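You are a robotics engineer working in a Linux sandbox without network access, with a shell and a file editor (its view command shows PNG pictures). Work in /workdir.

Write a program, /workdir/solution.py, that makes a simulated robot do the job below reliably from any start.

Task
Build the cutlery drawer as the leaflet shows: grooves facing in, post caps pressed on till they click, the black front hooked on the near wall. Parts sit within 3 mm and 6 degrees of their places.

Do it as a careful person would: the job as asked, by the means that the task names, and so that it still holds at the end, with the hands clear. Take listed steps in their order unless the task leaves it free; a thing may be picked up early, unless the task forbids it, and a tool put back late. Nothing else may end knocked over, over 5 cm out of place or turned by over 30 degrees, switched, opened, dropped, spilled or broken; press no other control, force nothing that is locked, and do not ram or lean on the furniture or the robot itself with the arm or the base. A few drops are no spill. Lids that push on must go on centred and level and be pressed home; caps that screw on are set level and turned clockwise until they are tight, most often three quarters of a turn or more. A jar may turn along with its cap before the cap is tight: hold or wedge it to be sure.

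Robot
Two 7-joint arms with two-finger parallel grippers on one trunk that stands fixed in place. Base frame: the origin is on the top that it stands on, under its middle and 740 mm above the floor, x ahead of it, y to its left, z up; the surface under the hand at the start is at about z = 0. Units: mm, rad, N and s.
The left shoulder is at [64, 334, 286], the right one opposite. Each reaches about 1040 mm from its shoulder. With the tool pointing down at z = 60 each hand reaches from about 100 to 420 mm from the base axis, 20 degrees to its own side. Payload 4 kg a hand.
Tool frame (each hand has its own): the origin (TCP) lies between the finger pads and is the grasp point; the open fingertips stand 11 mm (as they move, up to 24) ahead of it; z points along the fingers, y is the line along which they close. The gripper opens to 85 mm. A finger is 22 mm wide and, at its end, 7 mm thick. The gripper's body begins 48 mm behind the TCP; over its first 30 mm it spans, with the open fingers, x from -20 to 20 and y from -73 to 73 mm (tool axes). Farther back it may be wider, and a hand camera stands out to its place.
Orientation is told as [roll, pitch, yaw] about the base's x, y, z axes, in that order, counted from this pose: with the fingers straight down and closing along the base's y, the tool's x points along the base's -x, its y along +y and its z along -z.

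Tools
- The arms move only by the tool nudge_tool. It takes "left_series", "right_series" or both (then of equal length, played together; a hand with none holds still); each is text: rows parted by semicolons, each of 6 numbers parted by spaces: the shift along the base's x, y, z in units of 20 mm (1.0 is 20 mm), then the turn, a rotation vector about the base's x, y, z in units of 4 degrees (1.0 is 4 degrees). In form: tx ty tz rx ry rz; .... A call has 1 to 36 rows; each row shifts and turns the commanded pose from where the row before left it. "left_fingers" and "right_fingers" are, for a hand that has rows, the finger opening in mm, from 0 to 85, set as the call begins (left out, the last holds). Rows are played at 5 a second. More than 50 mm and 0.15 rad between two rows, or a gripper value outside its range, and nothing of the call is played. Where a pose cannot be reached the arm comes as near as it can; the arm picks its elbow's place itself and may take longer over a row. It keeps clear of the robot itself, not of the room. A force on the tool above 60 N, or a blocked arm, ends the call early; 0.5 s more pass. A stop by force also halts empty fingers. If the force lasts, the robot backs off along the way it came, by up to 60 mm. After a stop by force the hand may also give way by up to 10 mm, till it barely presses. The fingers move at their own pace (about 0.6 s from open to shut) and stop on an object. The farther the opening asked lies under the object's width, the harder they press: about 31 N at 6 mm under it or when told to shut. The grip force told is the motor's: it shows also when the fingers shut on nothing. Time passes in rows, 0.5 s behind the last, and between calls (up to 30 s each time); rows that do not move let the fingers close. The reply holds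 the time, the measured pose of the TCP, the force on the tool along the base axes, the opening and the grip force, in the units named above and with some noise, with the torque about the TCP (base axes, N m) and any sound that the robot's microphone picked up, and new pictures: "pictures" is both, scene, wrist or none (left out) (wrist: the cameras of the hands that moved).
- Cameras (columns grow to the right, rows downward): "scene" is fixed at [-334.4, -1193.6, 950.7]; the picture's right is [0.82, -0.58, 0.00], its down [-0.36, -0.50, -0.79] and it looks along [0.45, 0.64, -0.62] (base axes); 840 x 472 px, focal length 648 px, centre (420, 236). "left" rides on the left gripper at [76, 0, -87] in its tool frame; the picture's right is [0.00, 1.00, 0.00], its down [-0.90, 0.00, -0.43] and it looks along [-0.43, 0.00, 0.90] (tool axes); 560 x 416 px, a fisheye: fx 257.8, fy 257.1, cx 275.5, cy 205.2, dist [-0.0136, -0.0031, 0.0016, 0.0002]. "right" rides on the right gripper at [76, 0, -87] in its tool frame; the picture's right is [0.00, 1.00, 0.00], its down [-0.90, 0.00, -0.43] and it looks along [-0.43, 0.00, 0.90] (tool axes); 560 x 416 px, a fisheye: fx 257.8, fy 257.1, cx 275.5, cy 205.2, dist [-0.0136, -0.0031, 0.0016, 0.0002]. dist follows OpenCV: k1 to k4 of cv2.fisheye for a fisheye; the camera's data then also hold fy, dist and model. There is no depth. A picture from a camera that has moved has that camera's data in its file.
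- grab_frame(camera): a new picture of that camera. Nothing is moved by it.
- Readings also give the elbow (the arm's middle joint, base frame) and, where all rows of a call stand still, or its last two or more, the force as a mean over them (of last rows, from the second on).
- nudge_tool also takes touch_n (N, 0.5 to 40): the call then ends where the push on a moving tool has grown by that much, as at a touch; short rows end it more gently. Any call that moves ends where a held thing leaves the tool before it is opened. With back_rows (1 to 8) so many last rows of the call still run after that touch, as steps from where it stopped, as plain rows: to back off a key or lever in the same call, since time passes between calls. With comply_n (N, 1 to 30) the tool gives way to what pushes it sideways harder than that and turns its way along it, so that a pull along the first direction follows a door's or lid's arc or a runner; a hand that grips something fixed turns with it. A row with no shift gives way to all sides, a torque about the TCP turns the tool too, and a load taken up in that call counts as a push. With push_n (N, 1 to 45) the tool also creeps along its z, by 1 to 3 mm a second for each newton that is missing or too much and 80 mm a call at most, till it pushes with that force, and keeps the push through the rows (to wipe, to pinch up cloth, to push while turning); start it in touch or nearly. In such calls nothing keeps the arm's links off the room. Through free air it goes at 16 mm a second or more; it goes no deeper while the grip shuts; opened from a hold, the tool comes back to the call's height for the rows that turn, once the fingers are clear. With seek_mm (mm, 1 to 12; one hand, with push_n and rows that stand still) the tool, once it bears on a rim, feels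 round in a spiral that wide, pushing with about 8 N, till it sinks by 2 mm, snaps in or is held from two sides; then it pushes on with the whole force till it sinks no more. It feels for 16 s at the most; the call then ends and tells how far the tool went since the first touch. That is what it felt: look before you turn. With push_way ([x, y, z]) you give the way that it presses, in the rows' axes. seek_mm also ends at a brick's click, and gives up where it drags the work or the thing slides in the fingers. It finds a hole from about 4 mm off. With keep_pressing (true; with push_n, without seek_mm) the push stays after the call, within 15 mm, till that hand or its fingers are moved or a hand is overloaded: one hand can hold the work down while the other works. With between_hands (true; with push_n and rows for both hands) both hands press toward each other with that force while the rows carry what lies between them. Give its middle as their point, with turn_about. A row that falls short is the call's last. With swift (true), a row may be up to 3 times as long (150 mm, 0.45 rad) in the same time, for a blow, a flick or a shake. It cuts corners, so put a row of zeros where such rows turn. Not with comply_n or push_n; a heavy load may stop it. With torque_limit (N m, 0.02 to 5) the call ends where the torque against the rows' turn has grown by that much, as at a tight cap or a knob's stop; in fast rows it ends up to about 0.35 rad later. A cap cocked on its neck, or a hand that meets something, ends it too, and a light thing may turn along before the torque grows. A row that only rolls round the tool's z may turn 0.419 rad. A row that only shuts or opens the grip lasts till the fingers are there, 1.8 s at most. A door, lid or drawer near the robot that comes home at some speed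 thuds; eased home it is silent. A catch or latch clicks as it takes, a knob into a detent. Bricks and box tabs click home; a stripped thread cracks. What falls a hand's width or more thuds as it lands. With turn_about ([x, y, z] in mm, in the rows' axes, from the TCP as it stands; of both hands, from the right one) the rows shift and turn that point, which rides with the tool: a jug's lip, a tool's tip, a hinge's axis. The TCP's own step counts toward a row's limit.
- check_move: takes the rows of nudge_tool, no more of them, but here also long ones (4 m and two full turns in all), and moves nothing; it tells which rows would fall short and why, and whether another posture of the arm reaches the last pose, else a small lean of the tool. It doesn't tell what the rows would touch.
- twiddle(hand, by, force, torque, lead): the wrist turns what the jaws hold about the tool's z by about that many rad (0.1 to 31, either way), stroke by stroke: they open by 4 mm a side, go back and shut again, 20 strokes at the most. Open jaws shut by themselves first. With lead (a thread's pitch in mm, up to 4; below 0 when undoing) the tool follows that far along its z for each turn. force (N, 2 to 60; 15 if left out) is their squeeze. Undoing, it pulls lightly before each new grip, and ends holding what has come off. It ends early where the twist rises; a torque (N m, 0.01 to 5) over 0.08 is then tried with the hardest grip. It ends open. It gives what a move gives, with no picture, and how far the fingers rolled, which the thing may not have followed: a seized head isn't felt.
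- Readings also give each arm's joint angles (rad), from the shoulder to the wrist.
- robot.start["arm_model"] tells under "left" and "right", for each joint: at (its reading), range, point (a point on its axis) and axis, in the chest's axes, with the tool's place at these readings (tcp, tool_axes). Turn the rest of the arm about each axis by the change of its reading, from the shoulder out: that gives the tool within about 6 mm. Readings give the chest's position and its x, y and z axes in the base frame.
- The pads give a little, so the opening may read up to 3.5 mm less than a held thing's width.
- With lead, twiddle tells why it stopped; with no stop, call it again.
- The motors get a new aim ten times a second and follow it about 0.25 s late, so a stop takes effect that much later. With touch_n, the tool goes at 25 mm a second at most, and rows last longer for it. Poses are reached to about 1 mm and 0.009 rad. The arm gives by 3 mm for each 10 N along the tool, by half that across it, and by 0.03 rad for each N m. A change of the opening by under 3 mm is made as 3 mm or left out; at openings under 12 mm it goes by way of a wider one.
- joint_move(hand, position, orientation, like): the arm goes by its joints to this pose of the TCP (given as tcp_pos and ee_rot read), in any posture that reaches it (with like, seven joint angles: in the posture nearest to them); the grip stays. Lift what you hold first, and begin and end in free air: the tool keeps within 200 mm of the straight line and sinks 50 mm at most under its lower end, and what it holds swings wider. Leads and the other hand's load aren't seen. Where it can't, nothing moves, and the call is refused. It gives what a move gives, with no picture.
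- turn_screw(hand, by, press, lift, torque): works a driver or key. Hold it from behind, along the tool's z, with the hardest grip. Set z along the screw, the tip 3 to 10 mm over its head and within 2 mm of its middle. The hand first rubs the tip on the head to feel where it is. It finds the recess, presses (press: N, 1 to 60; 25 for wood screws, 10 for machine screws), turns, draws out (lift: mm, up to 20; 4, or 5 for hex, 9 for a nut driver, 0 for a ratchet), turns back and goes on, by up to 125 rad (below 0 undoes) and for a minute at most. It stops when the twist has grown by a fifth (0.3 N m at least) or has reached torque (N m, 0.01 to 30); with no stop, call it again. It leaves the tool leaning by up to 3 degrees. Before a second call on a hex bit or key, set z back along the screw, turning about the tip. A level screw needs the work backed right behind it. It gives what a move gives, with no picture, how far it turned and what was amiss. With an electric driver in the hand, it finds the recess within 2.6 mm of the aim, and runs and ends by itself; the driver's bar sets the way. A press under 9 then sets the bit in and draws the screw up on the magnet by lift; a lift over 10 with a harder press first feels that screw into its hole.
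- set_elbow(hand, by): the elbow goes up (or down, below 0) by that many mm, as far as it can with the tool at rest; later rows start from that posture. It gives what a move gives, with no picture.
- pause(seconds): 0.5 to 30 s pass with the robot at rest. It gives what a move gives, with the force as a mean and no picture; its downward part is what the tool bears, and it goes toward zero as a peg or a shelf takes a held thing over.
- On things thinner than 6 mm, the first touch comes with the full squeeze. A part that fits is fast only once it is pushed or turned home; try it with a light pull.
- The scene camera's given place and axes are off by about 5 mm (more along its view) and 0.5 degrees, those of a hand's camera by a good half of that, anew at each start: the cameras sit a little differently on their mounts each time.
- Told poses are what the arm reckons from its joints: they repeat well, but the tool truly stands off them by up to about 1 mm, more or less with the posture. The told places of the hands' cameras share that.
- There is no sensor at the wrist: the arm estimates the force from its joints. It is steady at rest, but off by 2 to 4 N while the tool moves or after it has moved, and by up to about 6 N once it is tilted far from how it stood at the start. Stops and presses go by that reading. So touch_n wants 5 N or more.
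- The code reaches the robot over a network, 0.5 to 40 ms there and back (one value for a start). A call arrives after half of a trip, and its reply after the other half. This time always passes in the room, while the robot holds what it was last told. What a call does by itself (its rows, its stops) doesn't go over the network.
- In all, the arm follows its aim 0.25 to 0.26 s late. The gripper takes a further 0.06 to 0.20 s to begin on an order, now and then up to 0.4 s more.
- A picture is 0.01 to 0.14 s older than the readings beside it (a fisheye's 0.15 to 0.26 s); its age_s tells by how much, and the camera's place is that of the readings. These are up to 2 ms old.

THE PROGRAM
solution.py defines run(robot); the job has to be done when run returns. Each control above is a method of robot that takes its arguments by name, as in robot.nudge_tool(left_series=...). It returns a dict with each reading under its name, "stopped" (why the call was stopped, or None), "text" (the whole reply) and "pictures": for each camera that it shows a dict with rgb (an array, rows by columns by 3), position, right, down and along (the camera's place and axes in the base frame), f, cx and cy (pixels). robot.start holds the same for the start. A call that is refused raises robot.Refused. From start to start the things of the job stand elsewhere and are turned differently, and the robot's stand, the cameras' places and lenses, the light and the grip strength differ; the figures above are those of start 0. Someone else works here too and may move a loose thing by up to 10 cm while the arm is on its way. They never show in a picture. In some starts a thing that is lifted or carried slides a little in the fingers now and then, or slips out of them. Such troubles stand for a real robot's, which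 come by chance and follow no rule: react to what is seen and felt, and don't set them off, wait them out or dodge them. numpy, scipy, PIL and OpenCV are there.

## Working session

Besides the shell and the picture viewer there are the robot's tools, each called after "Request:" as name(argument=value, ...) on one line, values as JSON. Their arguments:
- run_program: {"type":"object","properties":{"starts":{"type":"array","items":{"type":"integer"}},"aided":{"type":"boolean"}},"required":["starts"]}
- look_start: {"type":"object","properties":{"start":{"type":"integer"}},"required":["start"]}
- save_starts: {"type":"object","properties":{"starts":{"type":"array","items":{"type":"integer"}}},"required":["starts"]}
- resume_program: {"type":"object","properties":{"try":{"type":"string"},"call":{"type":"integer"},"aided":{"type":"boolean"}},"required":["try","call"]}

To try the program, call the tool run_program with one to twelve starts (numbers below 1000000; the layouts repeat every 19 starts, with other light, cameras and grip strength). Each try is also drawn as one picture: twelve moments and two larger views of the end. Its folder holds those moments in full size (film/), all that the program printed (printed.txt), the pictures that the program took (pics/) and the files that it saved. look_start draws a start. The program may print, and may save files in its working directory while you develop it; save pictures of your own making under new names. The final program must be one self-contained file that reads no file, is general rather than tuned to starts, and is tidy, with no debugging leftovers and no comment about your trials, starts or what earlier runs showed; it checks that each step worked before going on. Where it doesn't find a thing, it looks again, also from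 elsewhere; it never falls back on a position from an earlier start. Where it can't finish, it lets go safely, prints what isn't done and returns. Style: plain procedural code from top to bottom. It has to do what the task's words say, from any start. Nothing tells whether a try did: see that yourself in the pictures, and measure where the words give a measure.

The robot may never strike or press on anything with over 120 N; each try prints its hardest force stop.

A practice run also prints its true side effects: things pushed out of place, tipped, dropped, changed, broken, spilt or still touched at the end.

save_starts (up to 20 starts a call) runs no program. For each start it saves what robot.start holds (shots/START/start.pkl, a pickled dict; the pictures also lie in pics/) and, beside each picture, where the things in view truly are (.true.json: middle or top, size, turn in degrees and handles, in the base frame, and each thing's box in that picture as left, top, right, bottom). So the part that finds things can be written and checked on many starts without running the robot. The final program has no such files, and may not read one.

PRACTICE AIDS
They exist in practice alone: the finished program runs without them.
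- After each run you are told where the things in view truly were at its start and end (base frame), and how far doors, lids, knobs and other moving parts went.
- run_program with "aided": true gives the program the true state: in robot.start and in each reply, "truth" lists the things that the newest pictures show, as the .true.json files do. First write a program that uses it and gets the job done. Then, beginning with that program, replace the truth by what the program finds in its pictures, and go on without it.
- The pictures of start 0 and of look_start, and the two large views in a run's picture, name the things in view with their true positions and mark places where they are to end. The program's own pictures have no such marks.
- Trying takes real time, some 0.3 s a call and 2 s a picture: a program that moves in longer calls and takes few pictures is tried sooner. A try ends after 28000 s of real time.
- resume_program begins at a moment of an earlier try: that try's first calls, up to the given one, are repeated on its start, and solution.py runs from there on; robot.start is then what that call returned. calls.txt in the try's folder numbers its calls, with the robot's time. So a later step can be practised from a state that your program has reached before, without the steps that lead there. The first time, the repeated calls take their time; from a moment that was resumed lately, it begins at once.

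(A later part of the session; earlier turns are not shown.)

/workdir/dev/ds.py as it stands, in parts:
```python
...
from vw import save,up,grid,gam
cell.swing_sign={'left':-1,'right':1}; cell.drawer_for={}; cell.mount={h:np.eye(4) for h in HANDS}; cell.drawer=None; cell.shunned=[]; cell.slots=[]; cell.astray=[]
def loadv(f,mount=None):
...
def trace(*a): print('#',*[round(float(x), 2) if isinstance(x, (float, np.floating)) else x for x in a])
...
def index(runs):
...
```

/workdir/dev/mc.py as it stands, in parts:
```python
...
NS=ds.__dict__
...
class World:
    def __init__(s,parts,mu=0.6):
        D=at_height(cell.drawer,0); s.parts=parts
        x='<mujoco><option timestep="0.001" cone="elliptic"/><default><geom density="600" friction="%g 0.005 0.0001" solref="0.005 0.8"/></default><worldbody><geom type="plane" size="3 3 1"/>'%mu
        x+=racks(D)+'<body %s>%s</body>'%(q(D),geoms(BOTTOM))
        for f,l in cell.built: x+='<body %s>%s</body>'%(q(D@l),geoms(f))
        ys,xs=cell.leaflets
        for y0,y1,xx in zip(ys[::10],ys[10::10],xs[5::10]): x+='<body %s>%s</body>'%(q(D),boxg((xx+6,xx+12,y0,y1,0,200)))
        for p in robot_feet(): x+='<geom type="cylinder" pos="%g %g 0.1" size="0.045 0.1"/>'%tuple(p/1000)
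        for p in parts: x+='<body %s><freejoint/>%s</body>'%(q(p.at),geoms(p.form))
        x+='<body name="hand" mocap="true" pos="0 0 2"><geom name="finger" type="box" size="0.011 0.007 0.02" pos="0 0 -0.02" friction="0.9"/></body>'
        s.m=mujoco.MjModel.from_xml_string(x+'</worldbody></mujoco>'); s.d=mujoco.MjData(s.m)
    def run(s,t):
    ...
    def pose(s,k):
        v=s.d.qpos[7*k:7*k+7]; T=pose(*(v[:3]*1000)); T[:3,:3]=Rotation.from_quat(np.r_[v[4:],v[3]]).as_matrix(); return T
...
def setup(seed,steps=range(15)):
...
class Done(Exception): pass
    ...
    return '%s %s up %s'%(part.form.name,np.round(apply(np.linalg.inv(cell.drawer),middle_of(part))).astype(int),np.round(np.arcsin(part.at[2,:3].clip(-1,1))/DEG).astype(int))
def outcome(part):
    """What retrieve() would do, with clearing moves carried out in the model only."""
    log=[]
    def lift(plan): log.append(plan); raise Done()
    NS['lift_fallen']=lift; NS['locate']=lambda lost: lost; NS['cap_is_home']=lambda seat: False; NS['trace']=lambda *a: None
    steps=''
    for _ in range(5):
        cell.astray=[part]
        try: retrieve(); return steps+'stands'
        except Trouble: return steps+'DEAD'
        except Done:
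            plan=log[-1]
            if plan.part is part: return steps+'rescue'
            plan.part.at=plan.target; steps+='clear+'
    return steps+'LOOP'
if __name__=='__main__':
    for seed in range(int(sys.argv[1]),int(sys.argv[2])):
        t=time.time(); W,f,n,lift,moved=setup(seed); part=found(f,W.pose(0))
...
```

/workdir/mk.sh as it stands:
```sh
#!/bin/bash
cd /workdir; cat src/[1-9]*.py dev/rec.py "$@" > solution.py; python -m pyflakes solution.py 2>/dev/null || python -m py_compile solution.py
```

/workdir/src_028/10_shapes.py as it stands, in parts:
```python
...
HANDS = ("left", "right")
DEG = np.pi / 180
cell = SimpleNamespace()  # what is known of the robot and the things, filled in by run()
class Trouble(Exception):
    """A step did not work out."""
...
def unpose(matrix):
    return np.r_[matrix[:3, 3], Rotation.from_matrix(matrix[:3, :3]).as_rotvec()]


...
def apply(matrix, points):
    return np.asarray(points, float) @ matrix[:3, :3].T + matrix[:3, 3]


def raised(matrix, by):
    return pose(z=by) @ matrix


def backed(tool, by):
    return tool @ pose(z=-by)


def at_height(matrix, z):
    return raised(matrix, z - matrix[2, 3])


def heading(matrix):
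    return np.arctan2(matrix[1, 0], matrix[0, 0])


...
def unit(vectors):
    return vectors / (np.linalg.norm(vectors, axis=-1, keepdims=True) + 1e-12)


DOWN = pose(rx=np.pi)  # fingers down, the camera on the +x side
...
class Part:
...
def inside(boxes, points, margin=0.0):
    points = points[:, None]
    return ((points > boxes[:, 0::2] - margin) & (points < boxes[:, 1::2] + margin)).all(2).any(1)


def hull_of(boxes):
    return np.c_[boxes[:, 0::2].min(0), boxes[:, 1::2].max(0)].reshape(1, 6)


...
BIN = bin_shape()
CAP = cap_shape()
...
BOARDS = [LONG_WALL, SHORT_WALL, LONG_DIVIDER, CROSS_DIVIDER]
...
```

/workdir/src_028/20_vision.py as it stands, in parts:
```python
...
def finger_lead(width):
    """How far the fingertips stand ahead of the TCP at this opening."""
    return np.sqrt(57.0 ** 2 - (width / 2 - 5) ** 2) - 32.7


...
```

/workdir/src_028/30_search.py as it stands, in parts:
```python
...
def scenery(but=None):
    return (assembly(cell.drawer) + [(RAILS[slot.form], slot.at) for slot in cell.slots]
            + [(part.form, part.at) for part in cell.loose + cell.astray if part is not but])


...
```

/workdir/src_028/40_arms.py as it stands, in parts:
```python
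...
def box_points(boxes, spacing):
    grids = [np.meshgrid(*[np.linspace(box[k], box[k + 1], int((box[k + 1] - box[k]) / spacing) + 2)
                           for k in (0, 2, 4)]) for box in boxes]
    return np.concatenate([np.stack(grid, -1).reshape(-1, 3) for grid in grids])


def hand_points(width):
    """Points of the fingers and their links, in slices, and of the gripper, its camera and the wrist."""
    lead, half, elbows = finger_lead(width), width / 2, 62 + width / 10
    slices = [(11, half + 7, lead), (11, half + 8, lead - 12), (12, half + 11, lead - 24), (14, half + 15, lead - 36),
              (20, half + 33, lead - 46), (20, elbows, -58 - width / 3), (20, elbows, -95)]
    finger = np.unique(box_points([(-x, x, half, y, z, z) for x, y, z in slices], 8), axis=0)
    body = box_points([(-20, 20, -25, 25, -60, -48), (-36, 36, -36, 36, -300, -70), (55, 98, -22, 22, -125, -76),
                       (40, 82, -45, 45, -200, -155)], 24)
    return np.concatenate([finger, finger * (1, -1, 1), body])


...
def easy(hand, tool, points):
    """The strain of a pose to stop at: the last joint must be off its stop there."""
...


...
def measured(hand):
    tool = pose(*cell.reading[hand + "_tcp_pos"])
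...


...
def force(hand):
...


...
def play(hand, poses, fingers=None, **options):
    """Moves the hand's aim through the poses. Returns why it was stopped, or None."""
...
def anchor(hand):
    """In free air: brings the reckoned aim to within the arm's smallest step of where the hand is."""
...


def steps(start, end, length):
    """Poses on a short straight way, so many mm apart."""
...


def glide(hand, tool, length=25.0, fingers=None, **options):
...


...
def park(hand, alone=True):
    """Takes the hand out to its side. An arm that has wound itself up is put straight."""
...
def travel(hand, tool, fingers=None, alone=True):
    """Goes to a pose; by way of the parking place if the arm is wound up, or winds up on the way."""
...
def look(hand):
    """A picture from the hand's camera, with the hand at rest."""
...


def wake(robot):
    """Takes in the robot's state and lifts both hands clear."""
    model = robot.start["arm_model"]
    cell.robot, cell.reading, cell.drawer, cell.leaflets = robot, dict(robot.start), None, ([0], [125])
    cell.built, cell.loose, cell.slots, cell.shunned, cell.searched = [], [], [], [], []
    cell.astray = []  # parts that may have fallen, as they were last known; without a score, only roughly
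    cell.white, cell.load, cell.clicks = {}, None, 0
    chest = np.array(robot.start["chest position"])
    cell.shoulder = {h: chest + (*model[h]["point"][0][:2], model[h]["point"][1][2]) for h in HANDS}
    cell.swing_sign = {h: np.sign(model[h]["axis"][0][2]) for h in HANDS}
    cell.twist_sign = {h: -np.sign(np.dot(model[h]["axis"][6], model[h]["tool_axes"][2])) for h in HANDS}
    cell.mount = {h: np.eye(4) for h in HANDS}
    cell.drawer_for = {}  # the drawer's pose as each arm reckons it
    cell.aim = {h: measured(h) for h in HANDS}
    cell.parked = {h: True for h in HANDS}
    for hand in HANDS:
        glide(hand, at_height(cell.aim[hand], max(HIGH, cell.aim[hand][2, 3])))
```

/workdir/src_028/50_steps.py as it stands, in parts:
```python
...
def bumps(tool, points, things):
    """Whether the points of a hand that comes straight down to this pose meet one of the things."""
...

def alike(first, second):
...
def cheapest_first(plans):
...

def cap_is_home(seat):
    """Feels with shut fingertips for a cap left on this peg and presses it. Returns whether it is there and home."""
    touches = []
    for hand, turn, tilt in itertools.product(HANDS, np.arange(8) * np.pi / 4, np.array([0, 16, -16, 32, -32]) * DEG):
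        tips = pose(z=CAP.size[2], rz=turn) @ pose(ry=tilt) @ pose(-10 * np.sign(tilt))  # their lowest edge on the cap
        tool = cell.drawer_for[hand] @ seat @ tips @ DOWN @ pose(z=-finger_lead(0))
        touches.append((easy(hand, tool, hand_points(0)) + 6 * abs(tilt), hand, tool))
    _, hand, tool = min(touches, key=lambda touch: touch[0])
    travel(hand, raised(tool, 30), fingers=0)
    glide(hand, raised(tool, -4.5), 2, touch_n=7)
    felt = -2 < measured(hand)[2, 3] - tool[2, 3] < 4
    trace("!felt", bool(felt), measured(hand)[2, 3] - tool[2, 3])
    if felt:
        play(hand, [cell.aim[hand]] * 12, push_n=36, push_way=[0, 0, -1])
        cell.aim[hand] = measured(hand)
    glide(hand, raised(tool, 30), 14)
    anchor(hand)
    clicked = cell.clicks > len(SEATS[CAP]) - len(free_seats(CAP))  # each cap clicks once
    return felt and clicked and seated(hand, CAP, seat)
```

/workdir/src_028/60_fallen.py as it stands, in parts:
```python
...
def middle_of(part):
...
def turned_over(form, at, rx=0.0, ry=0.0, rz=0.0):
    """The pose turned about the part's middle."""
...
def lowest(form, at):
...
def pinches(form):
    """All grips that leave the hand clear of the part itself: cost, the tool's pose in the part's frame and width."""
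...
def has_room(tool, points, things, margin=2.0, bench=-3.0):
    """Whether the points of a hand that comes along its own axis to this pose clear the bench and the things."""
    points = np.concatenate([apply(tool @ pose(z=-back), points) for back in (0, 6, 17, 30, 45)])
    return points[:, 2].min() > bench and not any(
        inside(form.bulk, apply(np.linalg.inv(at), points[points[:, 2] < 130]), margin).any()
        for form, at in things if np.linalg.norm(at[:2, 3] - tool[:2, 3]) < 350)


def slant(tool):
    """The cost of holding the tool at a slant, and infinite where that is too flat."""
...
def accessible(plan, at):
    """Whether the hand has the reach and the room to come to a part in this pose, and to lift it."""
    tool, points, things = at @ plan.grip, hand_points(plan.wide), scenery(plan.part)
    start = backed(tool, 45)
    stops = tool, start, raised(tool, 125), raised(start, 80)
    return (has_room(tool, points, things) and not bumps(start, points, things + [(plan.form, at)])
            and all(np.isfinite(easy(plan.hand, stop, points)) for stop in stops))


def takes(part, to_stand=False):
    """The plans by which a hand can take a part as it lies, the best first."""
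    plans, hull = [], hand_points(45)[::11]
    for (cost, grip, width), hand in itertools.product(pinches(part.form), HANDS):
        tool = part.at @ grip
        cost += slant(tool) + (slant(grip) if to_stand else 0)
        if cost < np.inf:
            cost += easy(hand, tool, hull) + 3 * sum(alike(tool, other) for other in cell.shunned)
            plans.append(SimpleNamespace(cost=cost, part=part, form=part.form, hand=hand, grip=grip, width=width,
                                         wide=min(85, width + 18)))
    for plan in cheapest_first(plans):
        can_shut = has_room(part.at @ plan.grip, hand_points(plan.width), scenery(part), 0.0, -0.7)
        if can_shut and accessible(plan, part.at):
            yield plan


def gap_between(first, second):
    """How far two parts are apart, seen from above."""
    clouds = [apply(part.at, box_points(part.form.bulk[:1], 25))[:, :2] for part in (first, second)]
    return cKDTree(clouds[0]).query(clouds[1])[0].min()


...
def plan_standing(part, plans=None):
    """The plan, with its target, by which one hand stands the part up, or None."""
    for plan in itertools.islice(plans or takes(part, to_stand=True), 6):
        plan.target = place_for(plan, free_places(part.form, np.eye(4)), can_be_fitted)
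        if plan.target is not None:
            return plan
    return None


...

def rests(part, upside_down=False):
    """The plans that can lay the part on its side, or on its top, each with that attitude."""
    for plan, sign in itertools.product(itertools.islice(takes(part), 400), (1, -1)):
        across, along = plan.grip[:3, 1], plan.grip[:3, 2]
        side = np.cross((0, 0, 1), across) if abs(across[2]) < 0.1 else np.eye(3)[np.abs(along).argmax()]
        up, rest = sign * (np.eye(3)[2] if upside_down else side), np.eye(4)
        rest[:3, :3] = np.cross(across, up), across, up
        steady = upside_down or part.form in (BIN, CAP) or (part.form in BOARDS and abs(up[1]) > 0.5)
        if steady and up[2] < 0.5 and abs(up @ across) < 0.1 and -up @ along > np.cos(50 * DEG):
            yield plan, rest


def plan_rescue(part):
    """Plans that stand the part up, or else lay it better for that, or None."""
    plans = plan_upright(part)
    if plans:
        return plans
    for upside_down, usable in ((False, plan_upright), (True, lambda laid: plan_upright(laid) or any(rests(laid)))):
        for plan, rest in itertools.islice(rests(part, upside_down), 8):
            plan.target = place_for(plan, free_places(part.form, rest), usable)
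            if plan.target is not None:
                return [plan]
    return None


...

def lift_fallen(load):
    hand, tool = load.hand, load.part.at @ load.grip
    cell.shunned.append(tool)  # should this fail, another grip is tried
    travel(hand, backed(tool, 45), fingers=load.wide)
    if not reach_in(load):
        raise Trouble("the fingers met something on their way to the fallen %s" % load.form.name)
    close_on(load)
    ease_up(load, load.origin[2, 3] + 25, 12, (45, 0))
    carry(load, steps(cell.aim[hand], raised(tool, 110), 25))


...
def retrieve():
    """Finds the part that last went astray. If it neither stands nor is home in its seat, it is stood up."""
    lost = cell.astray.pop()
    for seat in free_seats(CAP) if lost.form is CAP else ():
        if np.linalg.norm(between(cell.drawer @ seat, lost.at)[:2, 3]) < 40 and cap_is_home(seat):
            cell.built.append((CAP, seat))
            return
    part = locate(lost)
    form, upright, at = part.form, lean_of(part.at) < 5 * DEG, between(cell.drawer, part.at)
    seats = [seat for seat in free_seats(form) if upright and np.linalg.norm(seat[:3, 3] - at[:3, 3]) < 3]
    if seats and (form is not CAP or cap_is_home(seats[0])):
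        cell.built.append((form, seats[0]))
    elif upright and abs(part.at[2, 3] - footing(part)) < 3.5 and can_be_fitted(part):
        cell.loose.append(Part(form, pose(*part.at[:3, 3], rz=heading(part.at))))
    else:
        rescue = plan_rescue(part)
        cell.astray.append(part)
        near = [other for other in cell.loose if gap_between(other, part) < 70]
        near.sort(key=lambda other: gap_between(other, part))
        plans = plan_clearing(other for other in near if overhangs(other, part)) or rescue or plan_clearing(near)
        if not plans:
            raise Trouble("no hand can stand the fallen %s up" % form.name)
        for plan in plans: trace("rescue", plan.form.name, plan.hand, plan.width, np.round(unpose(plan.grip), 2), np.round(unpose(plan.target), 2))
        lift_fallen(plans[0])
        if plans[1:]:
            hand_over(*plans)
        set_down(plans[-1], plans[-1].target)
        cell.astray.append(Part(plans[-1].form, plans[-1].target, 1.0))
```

```bash
cd /workdir; cat > dev/t_drag.py <<'EOF'

def _where(name):
    look('right')
    return [(t['centre'], t.get('tilt')) for t in cell.reading['truth'] if t['name'] == name]
def _drag(name, point, shift, **o):
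    T = pose(*point) @ DOWN @ pose(z=-finger_lead(0))
    glide('right', at_height(cell.aim['right'], 200)); glide('right', at_height(T, 200), fingers=0); glide('right', raised(T, 15)); anchor('right')
    print('touch', glide('right', raised(T, -6), 2, touch_n=7), np.round(measured('right')[:3, 3] - T[:3, 3], 1))
    try:
        print('drag', glide('right', pose(*shift) @ cell.aim['right'], 4, **o), np.round(measured('right')[:3, 3] - T[:3, 3], 1), force('right'), cell.reading['text'][:300].replace('\n', ' | '))
    except Trouble as e: print(e)
    cell.aim['right'] = measured('right'); glide('right', raised(cell.aim['right'], 120)); anchor('right')
    print(name, point, shift, o, '->', _where(name))
def run(robot):
    wake(robot); cell.drawer = pose(340, -280); cell.leaflets = ([0], [160])
    cell.parked = dict.fromkeys(HANDS, False); park('left', alone=False)
    travel('right', pose(200, -330, 200) @ DOWN)
    caps = _where('post cap'); print(caps)
    c = np.array(min(caps, key=lambda c: c[0][1])[0])
    _drag('post cap', (c[0], c[1], 15), (0, -40, 0), push_n=8, touch_n=20)
    c = np.array(min(_where('post cap'), key=lambda c: c[0][1])[0])
    _drag('post cap', (c[0], c[1], 15), (20, 20, 0), push_n=6)
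    # take the last cross divider and lay it flat
    T = pose(279, -656, 46 - 22) @ DOWN @ pose(z=-finger_lead(6))
    glide('right', at_height(T, 200), fingers=26); glide('right', T, 15); play('right', [T] * 3, 0); glide('right', raised(T, 80))
    U = pose(279, -720, 60) @ pose(rx=0.6) @ DOWN
    glide('right', at_height(U, 150)); glide('right', U); play('right', [U] * 4, 60); glide('right', backed(U, 120))
    glide('right', pose(250, -680, 200) @ DOWN)
    for shift, o in (((0, -40, 0), dict(push_n=8)), ((50, 0, 0), dict(push_n=8, comply_n=10)), ((-40, 30, 0), dict(push_n=12))):
        d = _where('cross divider'); print(d)
        c = np.array(min(d, key=lambda c: c[0][1])[0])
        _drag('cross divider', (c[0], c[1], c[2] + 3), shift, **o)
EOF
./mk.sh dev/t_drag.py
```

```text
(no output)
```

Request:
run_program(starts=[0], aided=true)

```text
start 0: the program ran to its end; ended at 99 s after 59 calls; force stops 0; side effects: none; picture: runs/029_start0/film.png
truly, at the start (base frame, mm): long drawer wall middle [290.0, 45.0, 34.0], turned -90.0 degrees; short drawer wall middle [260.0, -480.0, 34.0], turned 180.0 degrees; drawer bin middle [404.0, -544.0, 28.0], turned 1.0 degrees; long drawer wall middle [345.0, 45.0, 34.0], turned -90.0 degrees; short drawer wall middle [260.0, -524.0, 34.0], turned 180.0 degrees; drawer bin middle [316.0, -754.0, 28.0], turned -170.0 degrees; long divider middle [400.0, 45.0, 25.0], turned -90.0 degrees; cross divider middle [260.0, -568.0, 25.0], turned 0.0 degrees; cross divider middle [260.0, -612.0, 25.0], turned 0.0 degrees; cross divider middle [260.0, -656.0, 25.0], turned 0.0 degrees; hook-on drawer front middle [212.0, 45.0, 44.0], turned -90.0 degrees; post cap middle [183.0, -135.0, 8.0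], turned -37.0 degrees; post cap middle [167.0, -263.0, 8.0], turned -142.0 degrees; post cap middle [129.0, -199.0, 8.0], turned -96.0 degrees; post cap middle [155.0, -422.0, 8.0], turned -99.0 degrees; drawer leaflet middle [602.0, -77.0, 133.0], turned -91.0 degrees
truly, at the end (base frame, mm): long drawer wall middle [290.0, 45.0, 34.0], turned -90.0 degrees; short drawer wall middle [260.0, -480.0, 34.0], turned 180.0 degrees; drawer bin middle [404.0, -544.0, 28.0], turned 1.0 degrees; long drawer wall middle [345.0, 45.0, 34.0], turned -90.0 degrees; short drawer wall middle [260.0, -524.0, 34.0], turned 180.0 degrees; drawer bin middle [344.0, -799.0, 28.0], turned 167.0 degrees; long divider middle [400.0, 45.0, 25.0], turned -90.0 degrees; cross divider middle [260.0, -568.0, 25.0], turned 0.0 degrees; cross divider middle [260.0, -612.0, 25.0], turned 0.0 degrees; cross divider middle [273.0, -709.0, 3.0], turned 7.0 degrees; hook-on drawer front middle [212.0, 45.0, 44.0], turned -90.0 degrees; post cap middle [183.0, -135.0, 8.0], turned -37.0 degrees; post cap middle [167.0, -263.0, 8.0], turned -142.0 degrees; post cap middle [129.0, -199.0, 8.0], turned -96.0 degrees; post cap middle [155.0, -422.0, 8.0], turned -99.0 degrees; gooseneck spout middle [425.0, 489.0, 95.0], turned 0.0 degrees
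5.0, -422.0, 8.0], 0)]
[([260.0, -568.0, 25.0], 0), ([260.0, -612.0, 25.0], 0), ([262.0, -697.0, 3.0], 90)]
touch stopped in row 11 (right hand): the force on the tool changed by as much as was asked; the commanded pose now lies on the row's line, as far along as the tool got [ 0.  -0.5 -0.4]
drag None [  1.5 -38.8  -0.4] [0.5 5.9 8.9] time_s: 71.2 | left_tcp_pos: [274.9, 674.9, 331.3] | left_ee_rot: [0.002, -0.002, -1.942] | left_ft_force: [-0.2, -1.0, 0.0] | left_moment: [0.16, 0.11, 0.04] | left_width: 85.1 | left_grasp_force: 0.0 | left_joint angles: [-0.66, 0.241, 0.466, 1.524, -0.11, 1.405, -0.065] | left_elbow: [136.9, 397.9, 694.0] | right_
cross divider (np.float64(262.0), np.float64(-697.0), np.float64(6.0)) (0, -40, 0) {'push_n': 8} -> [([260.0, -568.0, 25.0], 0), ([260.0, -612.0, 25.0], 0), ([263.0, -733.0, 3.0], 90)]
[([260.0, -568.0, 25.0], 0), ([260.0, -612.0, 25.0], 0), ([263.0, -733.0, 3.0], 90)]
touch stopped in row 11 (right hand): the force on the tool changed by as much as was asked; the commanded pose now lies on the row's line, as far along as the tool got [-0.2  0.1 -0.4]
drag None [47.  -1.7 -0.2] [-5.4  1.1 10.4] time_s: 84.1 | left_tcp_pos: [274.9, 674.9, 331.3] | left_ee_rot: [0.002, -0.002, -1.942] | left_ft_force: [0.5, -0.7, 0.2] | left_moment: [0.12, 0.21, 0.06] | left_width: 85.1 | left_grasp_force: 0.1 | left_joint angles: [-0.66, 0.241, 0.466, 1.524, -0.11, 1.405, -0.065] | left_elbow: [137.0, 398.0, 694.0] | right_t
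cross divider (np.float64(263.0), np.float64(-733.0), np.float64(6.0)) (50, 0, 0) {'push_n': 8, 'comply_n': 10} -> [([260.0, -568.0, 25.0], 0), ([260.0, -612.0, 25.0], 0), ([310.0, -735.0, 3.0], 90)]
[([260.0, -568.0, 25.0], 0), ([260.0, -612.0, 25.0], 0), ([310.0, -735.0, 3.0], 90)]
touch stopped in row 11 (right hand): the force on the tool changed by as much as was asked; the commanded pose now lies on the row's line, as far along as the tool got [ 0.9  0.2 -0.3]
drag None [-35.8  26.4  -0.4] [ 3.6 -2.4 12.6] time_s: 96.7 | left_tcp_pos: [274.9, 674.9, 331.2] | left_ee_rot: [0.002, -0.002, -1.942] | left_ft_force: [0.6, -0.6, 0.5] | left_moment: [0.13, 0.21, 0.06] | left_width: 85.1 | left_grasp_force: 0.1 | left_joint angles: [-0.66, 0.239, 0.466, 1.524, -0.11, 1.405, -0.065] | left_elbow: [136.9, 398.0, 694.2] | right_t
cross divider (np.float64(310.0), np.float64(-735.0), np.float64(6.0)) (-40, 30, 0) {'push_n': 12} -> [([260.0, -568.0, 25.0], 0), ([260.0, -612.0, 25.0], 0), ([273.0, -709.0, 3.0], 90)]
```

```bash
cd /workdir; cut -c1-260 runs/029_start0/printed.txt | head -12; grep -n "push_n" runs/029_start0/log.txt | cut -c1-330
```

```text
[([183.0, -135.0, 8.0], 0), ([167.0, -263.0, 8.0], 0), ([129.0, -199.0, 8.0], 0), ([155.0, -422.0, 8.0], 0)]
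touch it fell short [  1.2  -0.1 132.3]
drag None [  1.1 -39.7 105.2] [-0.1  1.2  0.1] time_s: 32.1 | left_tcp_pos: [274.9, 674.8, 331.4] | left_ee_rot: [0.002, -0.004, -1.942] | left_ft_force: [-0.2, -1.0, 0.3] | left_moment: [0.17, 0.11, 0.04] | left_width: 85.1 | left_grasp_force: 0.2 | left_join
post cap (np.float64(155.0), np.float64(-422.0), 15) (0, -40, 0) {'push_n': 8, 'touch_n': 20} -> [([183.0, -135.0, 8.0], 0), ([167.0, -263.0, 8.0], 0), ([129.0, -199.0, 8.0], 0), ([155.0, -422.0, 8.0], 0)]
touch it fell short [  1.5  -1.6 129.6]
drag it fell short [  5.4   1.6 128.7] [-0.9  0.5  0.5] time_s: 40.4 | left_tcp_pos: [274.9, 674.8, 331.4] | left_ee_rot: [0.002, -0.002, -1.942] | left_ft_force: [-0.2, -1.0, 0.4] | left_moment: [0.19, 0.09, 0.06] | left_width: 85.1 | left_grasp_force: 0.0 | 
post cap (np.float64(155.0), np.float64(-422.0), 15) (20, 20, 0) {'push_n': 6} -> [([183.0, -135.0, 8.0], 0), ([167.0, -263.0, 8.0], 0), ([129.0, -199.0, 8.0], 0), ([155.0, -422.0, 8.0], 0)]
[([260.0, -568.0, 25.0], 0), ([260.0, -612.0, 25.0], 0), ([262.0, -697.0, 3.0], 90)]
touch stopped in row 11 (right hand): the force on the tool changed by as much as was asked; the commanded pose now lies on the row's line, as far along as the tool got [ 0.  -0.5 -0.4]
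drag None [  1.5 -38.8  -0.4] [0.5 5.9 8.9] time_s: 71.2 | left_tcp_pos: [274.9, 674.9, 331.3] | left_ee_rot: [0.002, -0.002, -1.942] | left_ft_force: [-0.2, -1.0, 0.0] | left_moment: [0.16, 0.11, 0.04] | left_width: 85.1 | left_grasp_force: 0.0 | left_joint a
cross divider (np.float64(262.0), np.float64(-697.0), np.float64(6.0)) (0, -40, 0) {'push_n': 8} -> [([260.0, -568.0, 25.0], 0), ([260.0, -612.0, 25.0], 0), ([263.0, -733.0, 3.0], 90)]
[([260.0, -568.0, 25.0], 0), ([260.0, -612.0, 25.0], 0), ([263.0, -733.0, 3.0], 90)]
16:   32.1 r 11 to [ 156.2 -462.1  171.4] err [ -0.1   0.4 -27.1] [-0.  -0.  -0.1] F [-0.1, 1.2, 0.1] M [-0.19, 0.01, 0.08] w 0.0 E 165 J -2.6 -0.4 -1.3 2.5 -0.5 0.8 1.8 {'push_n': 8, 'touch_n': 20} 
24:   40.4 r 8 to [ 176.5 -403.6  168.7] err [-16.1 -16.8  -0.9] [-0. -0. -0.] F [-0.9, 0.5, 0.5] M [-0.06, -0.18, -0.02] w 0.0 E 247 J -2.3 -0.6 -0.9 2.5 -0.5 1.0 1.8 {'push_n': 6} 
41:   71.2 r 11 to [ 262.  -737.5   29.7] err [1.5 1.7 0. ] [-0.1 -0.1  0.2] F [0.5, 5.9, 8.9] M [0.07, -0.03, 0.04] w 0.0 E 99 J -1.4 0.8 -0.5 1.8 0.6 0.7 0.6 {'push_n': 8} 
49:   84.1 r 13 to [ 312.8 -732.9   29.7] err [-2.8 -1.8  0.2] [-0.2  0.3  0. ] F [-5.4, 1.1, 10.4] M [0.03, -0.16, 0.0] w 0.0 E 96 J -1.3 0.8 -0.5 1.7 0.5 0.7 0.6 {'push_n': 8, 'comply_n': 10} 
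57:   96.7 r 13 to [ 270.9 -704.8   29.8] err [ 3.3 -3.8 -0.1] [-0.7 -0.4  0.1] F [3.6, -2.4, 12.6] M [0.18, -0.08, -0.11] w 0.0 E 92 J -1.4 0.8 -0.4 1.9 0.6 0.6 0.6 {'push_n': 12} 
```

```bash
cd /workdir; python - <<'EOF'
p='src/60_fallen.py'; s=open(p).read()
def rep(a,b):
    global s
    assert s.count(a)==1,(s.count(a),a); s=s.replace(a,b)
rep('''    return (has_room(tool, points, things) and not bumps(start, points, things + [(plan.form, at)])
            and all(''','''    return (has_room(tool, points, things, 1 if plan.wide < plan.width + 8 else 2)
            and not bumps(start, points, things + [(plan.form, at)])
            and all(''')
a=s.index('def takes('); b=s.index('def gap_between(')
s=s[:a]+'''def takes(part, choice=None):
    """The plans by which a hand can take a part as it lies, with any pinch or one of a choice, the best first."""
    plans, hull = [], hand_points(45)[::11]
    spares = {18: 0, 6: 4} if part.form is CAP else {18: 0}  # how much wider the fingers open, and its cost
    for (cost, grip, width), hand in itertools.product(pinches(part.form) if choice is None else choice, HANDS):
        tool = part.at @ grip
        if slant(tool) < np.inf:
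            cost += slant(tool) + easy(hand, tool, hull) + 3 * sum(alike(tool, other) for other in cell.shunned)
            plans += [SimpleNamespace(cost=cost + spares[spare], part=part, form=part.form, hand=hand, grip=grip,
                                      width=width, wide=min(85, width + spare)) for spare in spares]
    for plan in cheapest_first(plans):
        can_shut = has_room(part.at @ plan.grip, hand_points(plan.width), scenery(part), 0.0, -0.7)
        if can_shut and accessible(plan, part.at):
            yield plan


def lands(form, rest, grip, width):
    """Whether a grip can set the form down in this attitude without the fingertips getting there first."""
    return slant(rest @ grip) < np.inf and apply(rest @ grip, (0, 0, finger_lead(width)))[2] > lowest(form, rest) + 0.5


'''+s[b:]
rep('''    for plan in itertools.islice(plans or takes(part, to_stand=True), 6):
''','''    choice = [(cost + slant(grip), grip, width) for cost, grip, width in pinches(part.form)
              if lands(part.form, np.eye(4), grip, width)]
    for plan in itertools.islice(plans or takes(part, choice), 6):
''')
a=s.index('def rests('); b=s.index('def plan_rescue(')
s=s[:a]+'''def attitudes(form, grip, width, upside_down):
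    """The attitudes in which a grip can lay the form on its side, or on its top."""
    across, along, found = grip[:3, 1], grip[:3, 2], []
    side = np.cross((0, 0, 1), across) if abs(across[2]) < 0.1 else np.eye(3)[np.abs(along).argmax()]
    for up in np.outer((1, -1), np.eye(3)[2] if upside_down else side):
        rest = np.eye(4)
        rest[:3, :3] = np.cross(across, up), across, up
        steady = upside_down or form in (BIN, CAP) or (form in BOARDS and abs(up[1]) > 0.5)
        if steady and up[2] < 0.5 and abs(up @ across) < 0.1 and -up @ along > np.cos(50 * DEG):
            found.append(rest)
    return [rest for rest in found if lands(form, rest, grip, width)]


def rests(part, upside_down=False):
    """The plans that can lay the part on its side, or on its top, each with that attitude."""
    choice = [pinch for pinch in pinches(part.form) if attitudes(part.form, *pinch[1:], upside_down)]
    for plan in takes(part, choice):
        for rest in attitudes(part.form, plan.grip, plan.width, upside_down):
            yield plan, rest


'''+s[b:]
rep('''def lift_fallen(load):''','''def slides(part):
    """Shifts, none of them uphill, to where a part that lies in a tight place could be taken; the shortest first."""
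    form, middle = part.form, middle_of(part)
    axis = np.abs(part.at[2, :3]).argmax()
    flat = turned_over(form, part.at, *np.cross(np.eye(3)[axis] * np.sign(part.at[2, axis]), part.at[2, :3]))
    lying = max(flat, part.at, key=lambda at: lowest(form, at))
    column = hull_of(form.bulk) + np.kron(np.eye(3)[axis], (-300, 300))
    ground = np.concatenate([apply(at, box_points(other.bulk, 6)) for other, at in scenery(part)])
    levels = dict.fromkeys(np.arange(0, 360, 15 if form is CAP else 30) * DEG, np.inf)
    for length, angle in itertools.product(np.arange(0, 13) * (3 if form is CAP else 10), levels):
        shift = pose(*apply(pose(rz=angle), (length, 0, 0)))
        level = ground[inside(column, apply(np.linalg.inv(shift @ flat), ground), -2.5), 2].max(initial=0)
        levels[angle] = level if level < levels[angle] + 1 else -np.inf
        moved = Part(form, raised(shift @ lying, level - lowest(form, lying)))
        if length and level == levels[angle] and middle_of(moved)[2] < middle[2] + 3 and any(takes(moved)):
            yield shift


def slide_free(part):
    """Presses the shut fingertips on a part that no hand can take, and slides it to where there is room."""
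    own, points, things = apply(part.at, box_points(part.form.boxes, 4)), hand_points(0), scenery()
    top = own[np.linalg.norm((own - middle_of(part))[:, :2], axis=1) < 8, 2].max()
    touches = list(fingertips_on(at_height(pose(*middle_of(part)), top)))
    tried = sum(np.linalg.norm(place - middle_of(part)) < 4 for place in cell.slid)
    for shift in itertools.islice(slides(part), tried, None):
        shift = shift @ pose(*3 * unit(shift[:3, 3]))  # the arm gives by that much
        ways = [(cost + sum(easy(hand, raised(p, up), points) for p in (tool, shift @ tool) for up in (0, 90)), hand, tool)
                for hand, (cost, tool) in itertools.product(HANDS, touches)]
        for cost, hand, tool in sorted(ways, key=lambda way: way[0]):
            if cost < np.inf and all(has_room(raised(p, 1), points, things, 1) for p in steps(tool, shift @ tool, 8)):
                ...


def lift_fallen(load):''')
open(p,'w').write(s)
EOF
```

```text
(no output)
```

```bash
cd /workdir; python - <<'EOF'
p='src/60_fallen.py'; s=open(p).read()
def rep(a,b):
    global s
    assert s.count(a)==1,(s.count(a),a); s=s.replace(a,b)
a=s.index('def slide_free('); b=s.index('def lift_fallen(')
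s=s[:a]+'''def plan_sliding(part):
    """The hand that can slide a part free with its shut fingertips pressed on it, and its first and last pose."""
    middle, points, things = middle_of(part), hand_points(0), scenery(part)
    own = apply(part.at, box_points(part.form.boxes, 4))
    top = pose(*middle[:2], own[np.linalg.norm((own - middle)[:, :2], axis=1) < 8, 2].max())
    touches = [(hand, tool) for hand, tool in fingertips_on(dict.fromkeys(HANDS, top))
               if has_room(raised(tool, 6), points, [(part.form, part.at)])]
    in_vain = sum(np.linalg.norm(place - middle) < 3 for place in cell.slid)
    for shift in itertools.islice(slides(part), 2 * in_vain, None):
        for hand, start in touches:
            end = pose(*3 * unit(shift[:3, 3])) @ shift @ start  # the arm gives by that much
            if (all(np.isfinite(easy(hand, tool, points)) for tool in (end, raised(end, 90), raised(start, 90)))
                    and all(has_room(tool, points, things, 1) for tool in [start] + steps(start, end, 8))):
                return hand, start, end
    raise Trouble("no hand can stand the fallen %s up" % part.form.name)


def slide_free(part):
    """Slides a part that no hand can take to where there is room."""
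    hand, start, end = plan_sliding(part)
    trace("!slide", part.form.name, hand, np.round(unpose(start), 2), np.round((end - start)[:2, 3], 1))
    cell.slid.append(middle_of(part))
    travel(hand, raised(start, 60), fingers=0)
    glide(hand, raised(start, 12), 12, touch_n=7)
    glide(hand, raised(start, -6), 2, touch_n=7)
    if abs(measured(hand)[2, 3] - start[2, 3]) < 5:
        glide(hand, at_height(end, cell.aim[hand][2, 3]), 4, push_n=8, push_way=[0, 0, -1], touch_n=20)
        part.at = pose(*(measured(hand) - start)[:2, 3]) @ part.at
    cell.aim[hand] = measured(hand)
    glide(hand, backed(cell.aim[hand], 60), 12)
    anchor(hand)


'''+s[b:]
rep('''        if not plans:
            raise Trouble("no hand can stand the fallen %s up" % form.name)
''','''        if not plans:
            slide_free(part)
            return
''')
open(p,'w').write(s)

p='src/50_steps.py'; s=open(p).read()
a=s.index('def cap_is_home('); b=s.index('    travel(hand, raised(tool, 30), fingers=0)')
s=s[:a]+'''def fingertips_on(places):
    """The hands and poses, easiest first, that have the lowest edge of the shut fingertips on that hand's place."""
    touches = []
    for hand, turn, tilt in itertools.product(HANDS, np.arange(8) * np.pi / 4, np.array([0, 16, -16, 32, -32]) * DEG):
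        tips = places[hand] @ pose(rz=turn) @ pose(ry=tilt) @ pose(-10 * np.sign(tilt))
        tool = tips @ DOWN @ pose(z=-finger_lead(0))
        touches.append(SimpleNamespace(cost=easy(hand, tool, hand_points(0)) + 6 * abs(tilt), hand=hand, tool=tool))
    if not cheapest_first(touches):
        raise Trouble("no hand can feel there")
    return [(touch.hand, touch.tool) for touch in cheapest_first(touches)]


def cap_is_home(seat):
    """Feels with shut fingertips for a cap left on this peg and presses it. Returns whether it is there and home."""
    hand, tool = fingertips_on({hand: cell.drawer_for[hand] @ seat @ pose(z=CAP.size[2]) for hand in HANDS})[0]
'''+s[b:]
open(p,'w').write(s)

p='src/40_arms.py'; s=open(p).read()
rep("cell.built, cell.loose, cell.slots, cell.shunned, cell.searched = [], [], [], [], []","cell.built, cell.loose, cell.slots, cell.shunned, cell.searched, cell.slid = [], [], [], [], [], []")
open(p,'w').write(s)
EOF
cd dev; sed -i 's/^cell.swing_sign=/cell.slid=[]; cell.swing_sign=/' ds.py
python - <<'EOF'
s=open('mc.py').read()
a=s.index('def outcome(part):'); b=s.index("if __name__")
s=s[:a]+'''def drag(part,start,end):
    """Slides the part in the model with a fingertip that presses with about 8 N."""
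    parts=[part]+cell.loose; mu=np.random.uniform(0.4,0.7)
    W=World(parts,mu,finger=True); d,m=W.d,W.m; k=7*len(parts); j=6*len(parts)
    tip=apply(start,(0,0,finger_lead(0))); way=(end-start)[:3,3]; way=way-3*unit(way)
    d.qpos[k:k+3]=(tip+(0,0,8))/1000; d.qpos[k+3]=heading(start); n=int(np.linalg.norm(way)/20*1000)
    for i in range(-600,n+200):
        goal=(tip+way*np.clip(i/n,0,1))/1000
        f=np.clip(6000*(goal[:2]-d.qpos[k:k+2]),-20,20)-150*d.qvel[j:j+2]
        d.qfrc_applied[j:j+4]=*f,9.81*0.5-8-250*d.qvel[j+2],2*(heading(start)-d.qpos[k+3])-0.01*d.qvel[j+3]
        mujoco.mj_step(m,d)
    d.qpos[k+2]=1; d.qvel[j:]=0; W.run(0.25); d.qpos[k+2]=100; d.qvel[j:]=0; W.run(1)
    return found(part.form,W.pose(0))
def outcome(part):
    """What retrieve() would do, with clearing moves carried out in the model only."""
    log=[]; cell.slid=[]
    def lift(plan): log.append(plan); raise Done()
    def slide(part):
        log.append(plan_sliding(part)); cell.slid.append(middle_of(part)); raise Done()
    NS['lift_fallen']=lift; NS['slide_free']=slide; NS['locate']=lambda lost: lost; NS['cap_is_home']=lambda seat: False; NS['trace']=lambda *a: None
    steps=''
    for _ in range(8):
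        cell.astray=[part]
        try: retrieve(); return steps+'stands'
        except Trouble: return steps+'DEAD'
        except Done:
            plan=log[-1]
            if isinstance(plan,tuple):
                before=middle_of(part); part=drag(part,*plan[1:])
                steps+='slide(%d,%d>%d,%d)+'%(*(plan[2]-plan[1])[:2,3],*(middle_of(part)-before)[:2]); continue
            if plan.part is part: return steps+'rescue'
            plan.part.at=plan.target; steps+='clear+'
    return steps+'LOOP'
'''+s[b:]
s=s.replace("def __init__(s,parts,mu=0.6):","def __init__(s,parts,mu=0.6,finger=False):")
a=s.index("        x+='<body name=\"hand\""); b=s.index("        s.m=mujoco")
s=s[:a]+'''        if finger: x+='<body><joint type="slide" axis="1 0 0"/><joint type="slide" axis="0 1 0"/><joint type="slide" axis="0 0 1"/><joint type="hinge" axis="0 0 1"/><geom type="box" size="0.011 0.007 0.02" pos="0 0 0.02" friction="1.0" mass="0.5"/></body>'\n'''+s[b:]
s=s.replace("for seed in range(int(sys.argv[1]),int(sys.argv[2])):","for seed in (range(int(sys.argv[1]),int(sys.argv[2])) if len(sys.argv)==3 else map(int,sys.argv[1:])):")
open('mc.py','w').write(s)
EOF
(OMP_NUM_THREADS=1 timeout 560 python mc.py 18 22 24 143 101 253 104 124 125 216 82 > o1.txt 2>&1 & OMP_NUM_THREADS=1 timeout 560 python mc.py 23 27 166 198 203 293 300 40 42 21 > o2.txt 2>&1; wait); cat o1.txt o2.txt
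```

```text
18 5 lift clear+slide(0,-62>0,-27)+rescue cross divider [ -80 -407   14] up [  0  58 -32] moved [] 14s
22 5 carry slide(-62,0>-50,0)+slide(-54,31>-24,11)+rescue cross divider [ -29 -185   17] up [  0 -90   0] moved [] 169s
24 4 lift DEAD long divider [ 90 324  14] up [  0  56 -34] moved [] 7s
143 6 carry clear+DEAD cross divider [-26 -94  63] up [-12 -78   0] moved [] 10s
```

```bash
cd /workdir; python - <<'EOF'
p='src/60_fallen.py'; s=open(p).read()
def rep(a,b):
    global s
    assert s.count(a)==1,(s.count(a),a); s=s.replace(a,b)
a=s.index('def slides('); b=s.index('def plan_sliding(')
s=s[:a]+'''def slides(part):
    """Shifts, none of them uphill, to where a part that lies in a tight place could be taken; the shortest first."""
    form, axis = part.form, np.abs(part.at[2, :3]).argmax()
    flat = turned_over(form, part.at, *np.cross(np.eye(3)[axis] * np.sign(part.at[2, axis]), part.at[2, :3]))
    rest = max(flat, part.at, key=lambda at: lowest(form, at))
    choice = sorted((pinch for pinch in pinches(form) if lands(form, rest, *pinch[1:])),
                    key=lambda pinch: pinch[0] + 10 * slant(rest @ pinch[1]))[:60]
    column = hull_of(form.bulk) + np.kron(np.eye(3)[axis], (-300, 300))
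    ground = np.concatenate([apply(at, box_points(other.bulk, 6)) for other, at in scenery(part)])
    levels = dict.fromkeys(np.arange(0, 360, 15 if form is CAP else 30) * DEG, np.inf)
    for length, angle in itertools.product(np.arange(16) * (3 if form is CAP else 12), list(levels)):
        shift = pose(*apply(pose(rz=angle), (length, 0, 0)))
        level = ground[inside(column, apply(np.linalg.inv(shift @ flat), ground), -2.5), 2].max(initial=0)
        at = shift @ (raised(rest, level - lowest(form, rest)) if level < middle_of(part)[2] + 2 else part.at)
        blocked = level > levels[angle] + 1 or inside(form.bulk, apply(np.linalg.inv(at), ground), -2.5).any()
        levels[angle] = -np.inf if blocked and length else level
        if length and not blocked and any(takes(Part(form, at), choice)):
            yield shift


'''+s[b:]
rep('''    points = np.concatenate([apply(tool @ pose(z=-back), points) for back in (0, 6, 17, 30, 45)])
    return points[:, 2].min() > bench and not any(
        inside(form.bulk, apply(np.linalg.inv(at), points[points[:, 2] < 130]), margin).any()
''','''    points = np.concatenate([apply(tool @ pose(z=-back), points) for back in (0, 6, 17, 30, 45)])
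    low = points[points[:, 2] < 130]
    return points[:, 2].min() > bench and not any(
        inside(form.bulk, apply(np.linalg.inv(at), low), margin).any()
''')
open(p,'w').write(s)
p='src/40_arms.py'; s=open(p).read()
rep("def hand_points(width):","@cache\ndef hand_points(width):")
open(p,'w').write(s)
EOF
cd dev; cat > x15.py <<'EOF'
from mc import *
import cProfile,pstats
W,f,n,lift,moved=setup(int(sys.argv[1])); part=found(f,W.pose(0)); cell.astray=[part]; pinches(f)
pr=cProfile.Profile(); pr.enable()
try: P=plan_sliding(part); print(P[0],np.round((P[2]-P[1])[:2,3]))
except Trouble as e: print(e)
pr.disable(); pstats.Stats(pr).sort_stats('cumtime').print_stats(14)
EOF
OMP_NUM_THREADS=1 timeout 400 python x15.py 23 | cut -c1-150 | grep -v "^$"
```

```text
no hand can stand the fallen post cap up
         8879423 function calls (8846776 primitive calls) in 58.744 seconds
   Ordered by: cumulative time
   List reduced from 170 to 14 due to restriction <14>
   ncalls  tottime  percall  cumtime  percall filename:lineno(function)
        1    0.000    0.000   58.744   58.744 /workdir/src/60_fallen.py:462(plan_sliding)
        1    0.024    0.024   58.707   58.707 /workdir/src/60_fallen.py:442(slides)
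33176/537    0.041    0.000   57.459    0.107 {built-in method builtins.any}
      161    0.344    0.002   57.438    0.357 /workdir/src/60_fallen.py:284(takes)
    32586    1.332    0.000   52.944    0.002 /workdir/src/60_fallen.py:259(has_room)
   107422    0.303    0.000   48.638    0.000 /workdir/src/60_fallen.py:263(<genexpr>)
    75405   25.615    0.000   46.968    0.001 /workdir/src/10_shapes.py:111(inside)
   514157   21.754    0.000   21.754    0.000 {method 'reduce' of 'numpy.ufunc' objects}
    75405    0.041    0.000   19.404    0.000 {method 'all' of 'numpy.ndarray' objects}
    19400    0.028    0.000    3.322    0.000 /workdir/src/40_arms.py:75(easy)
   276718    2.696    0.000    2.748    0.000 /workdir/src/10_shapes.py:52(apply)
    17591    0.584    0.000    2.566    0.000 /workdir/src/40_arms.py:42(strain)
   231666    0.101    0.000    2.227    0.000 {method 'any' of 'numpy.ndarray' objects}
```

```bash
cd /workdir; ls; ls src dev; wc -l src/*.py; cat mk.sh mk_final.sh
```

```text
__pycache__
dev
log.txt
mk.sh
mk_final.sh
pics
runs
shots
solution.py
src
src_012
src_014
src_015
src_016
src_019
src_020
src_022
src_023
src_024
src_025
src_027
src_028
start0
tab.py
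dev:
cal0.py
cal3.npy
caps_check.png
cl.py
drop.py
ds.py
ed.py
ev.py
ev2.py
ev2.sh
fake.py
leaf_check.png
lg.sh
lint.py
lo.py
mc.py
mc_a.txt
mc_b.txt
mounts.pkl
o.png
o1.txt
o2.txt
rec.py
rs.py
sm.sh
t_132.py
t_block.py
t_cap.py
t_drag.py
vw.py
x1.py
x10.py
x11.py
x12.py
x13.py
x14.py
x15.py
x2.py
x3.py
x4.py
x5.py
x6.py
x7.py
x8.py
x9.py
xlib.py

src:
10_shapes.py
20_vision.py
30_search.py
40_arms.py
50_steps.py
60_fallen.py
70_run.py
   229 src/10_shapes.py
   174 src/20_vision.py
   181 src/30_search.py
   329 src/40_arms.py
   593 src/50_steps.py
   549 src/60_fallen.py
   103 src/70_run.py
  2158 total
#!/bin/bash
cd /workdir; cat src/[1-9]*.py dev/rec.py "$@" > solution.py; python -m pyflakes solution.py 2>/dev/null || python -m py_compile solution.py
#!/bin/bash
cd /workdir; cat src/[1-9]*.py | grep -v -E '^\s*(for plan in plans: )?trace\(' > ${1:-solution.py}; python -m pyflakes ${1:-solution.py} 2>/dev/null || python -m py_compile ${1:-solution.py}
```

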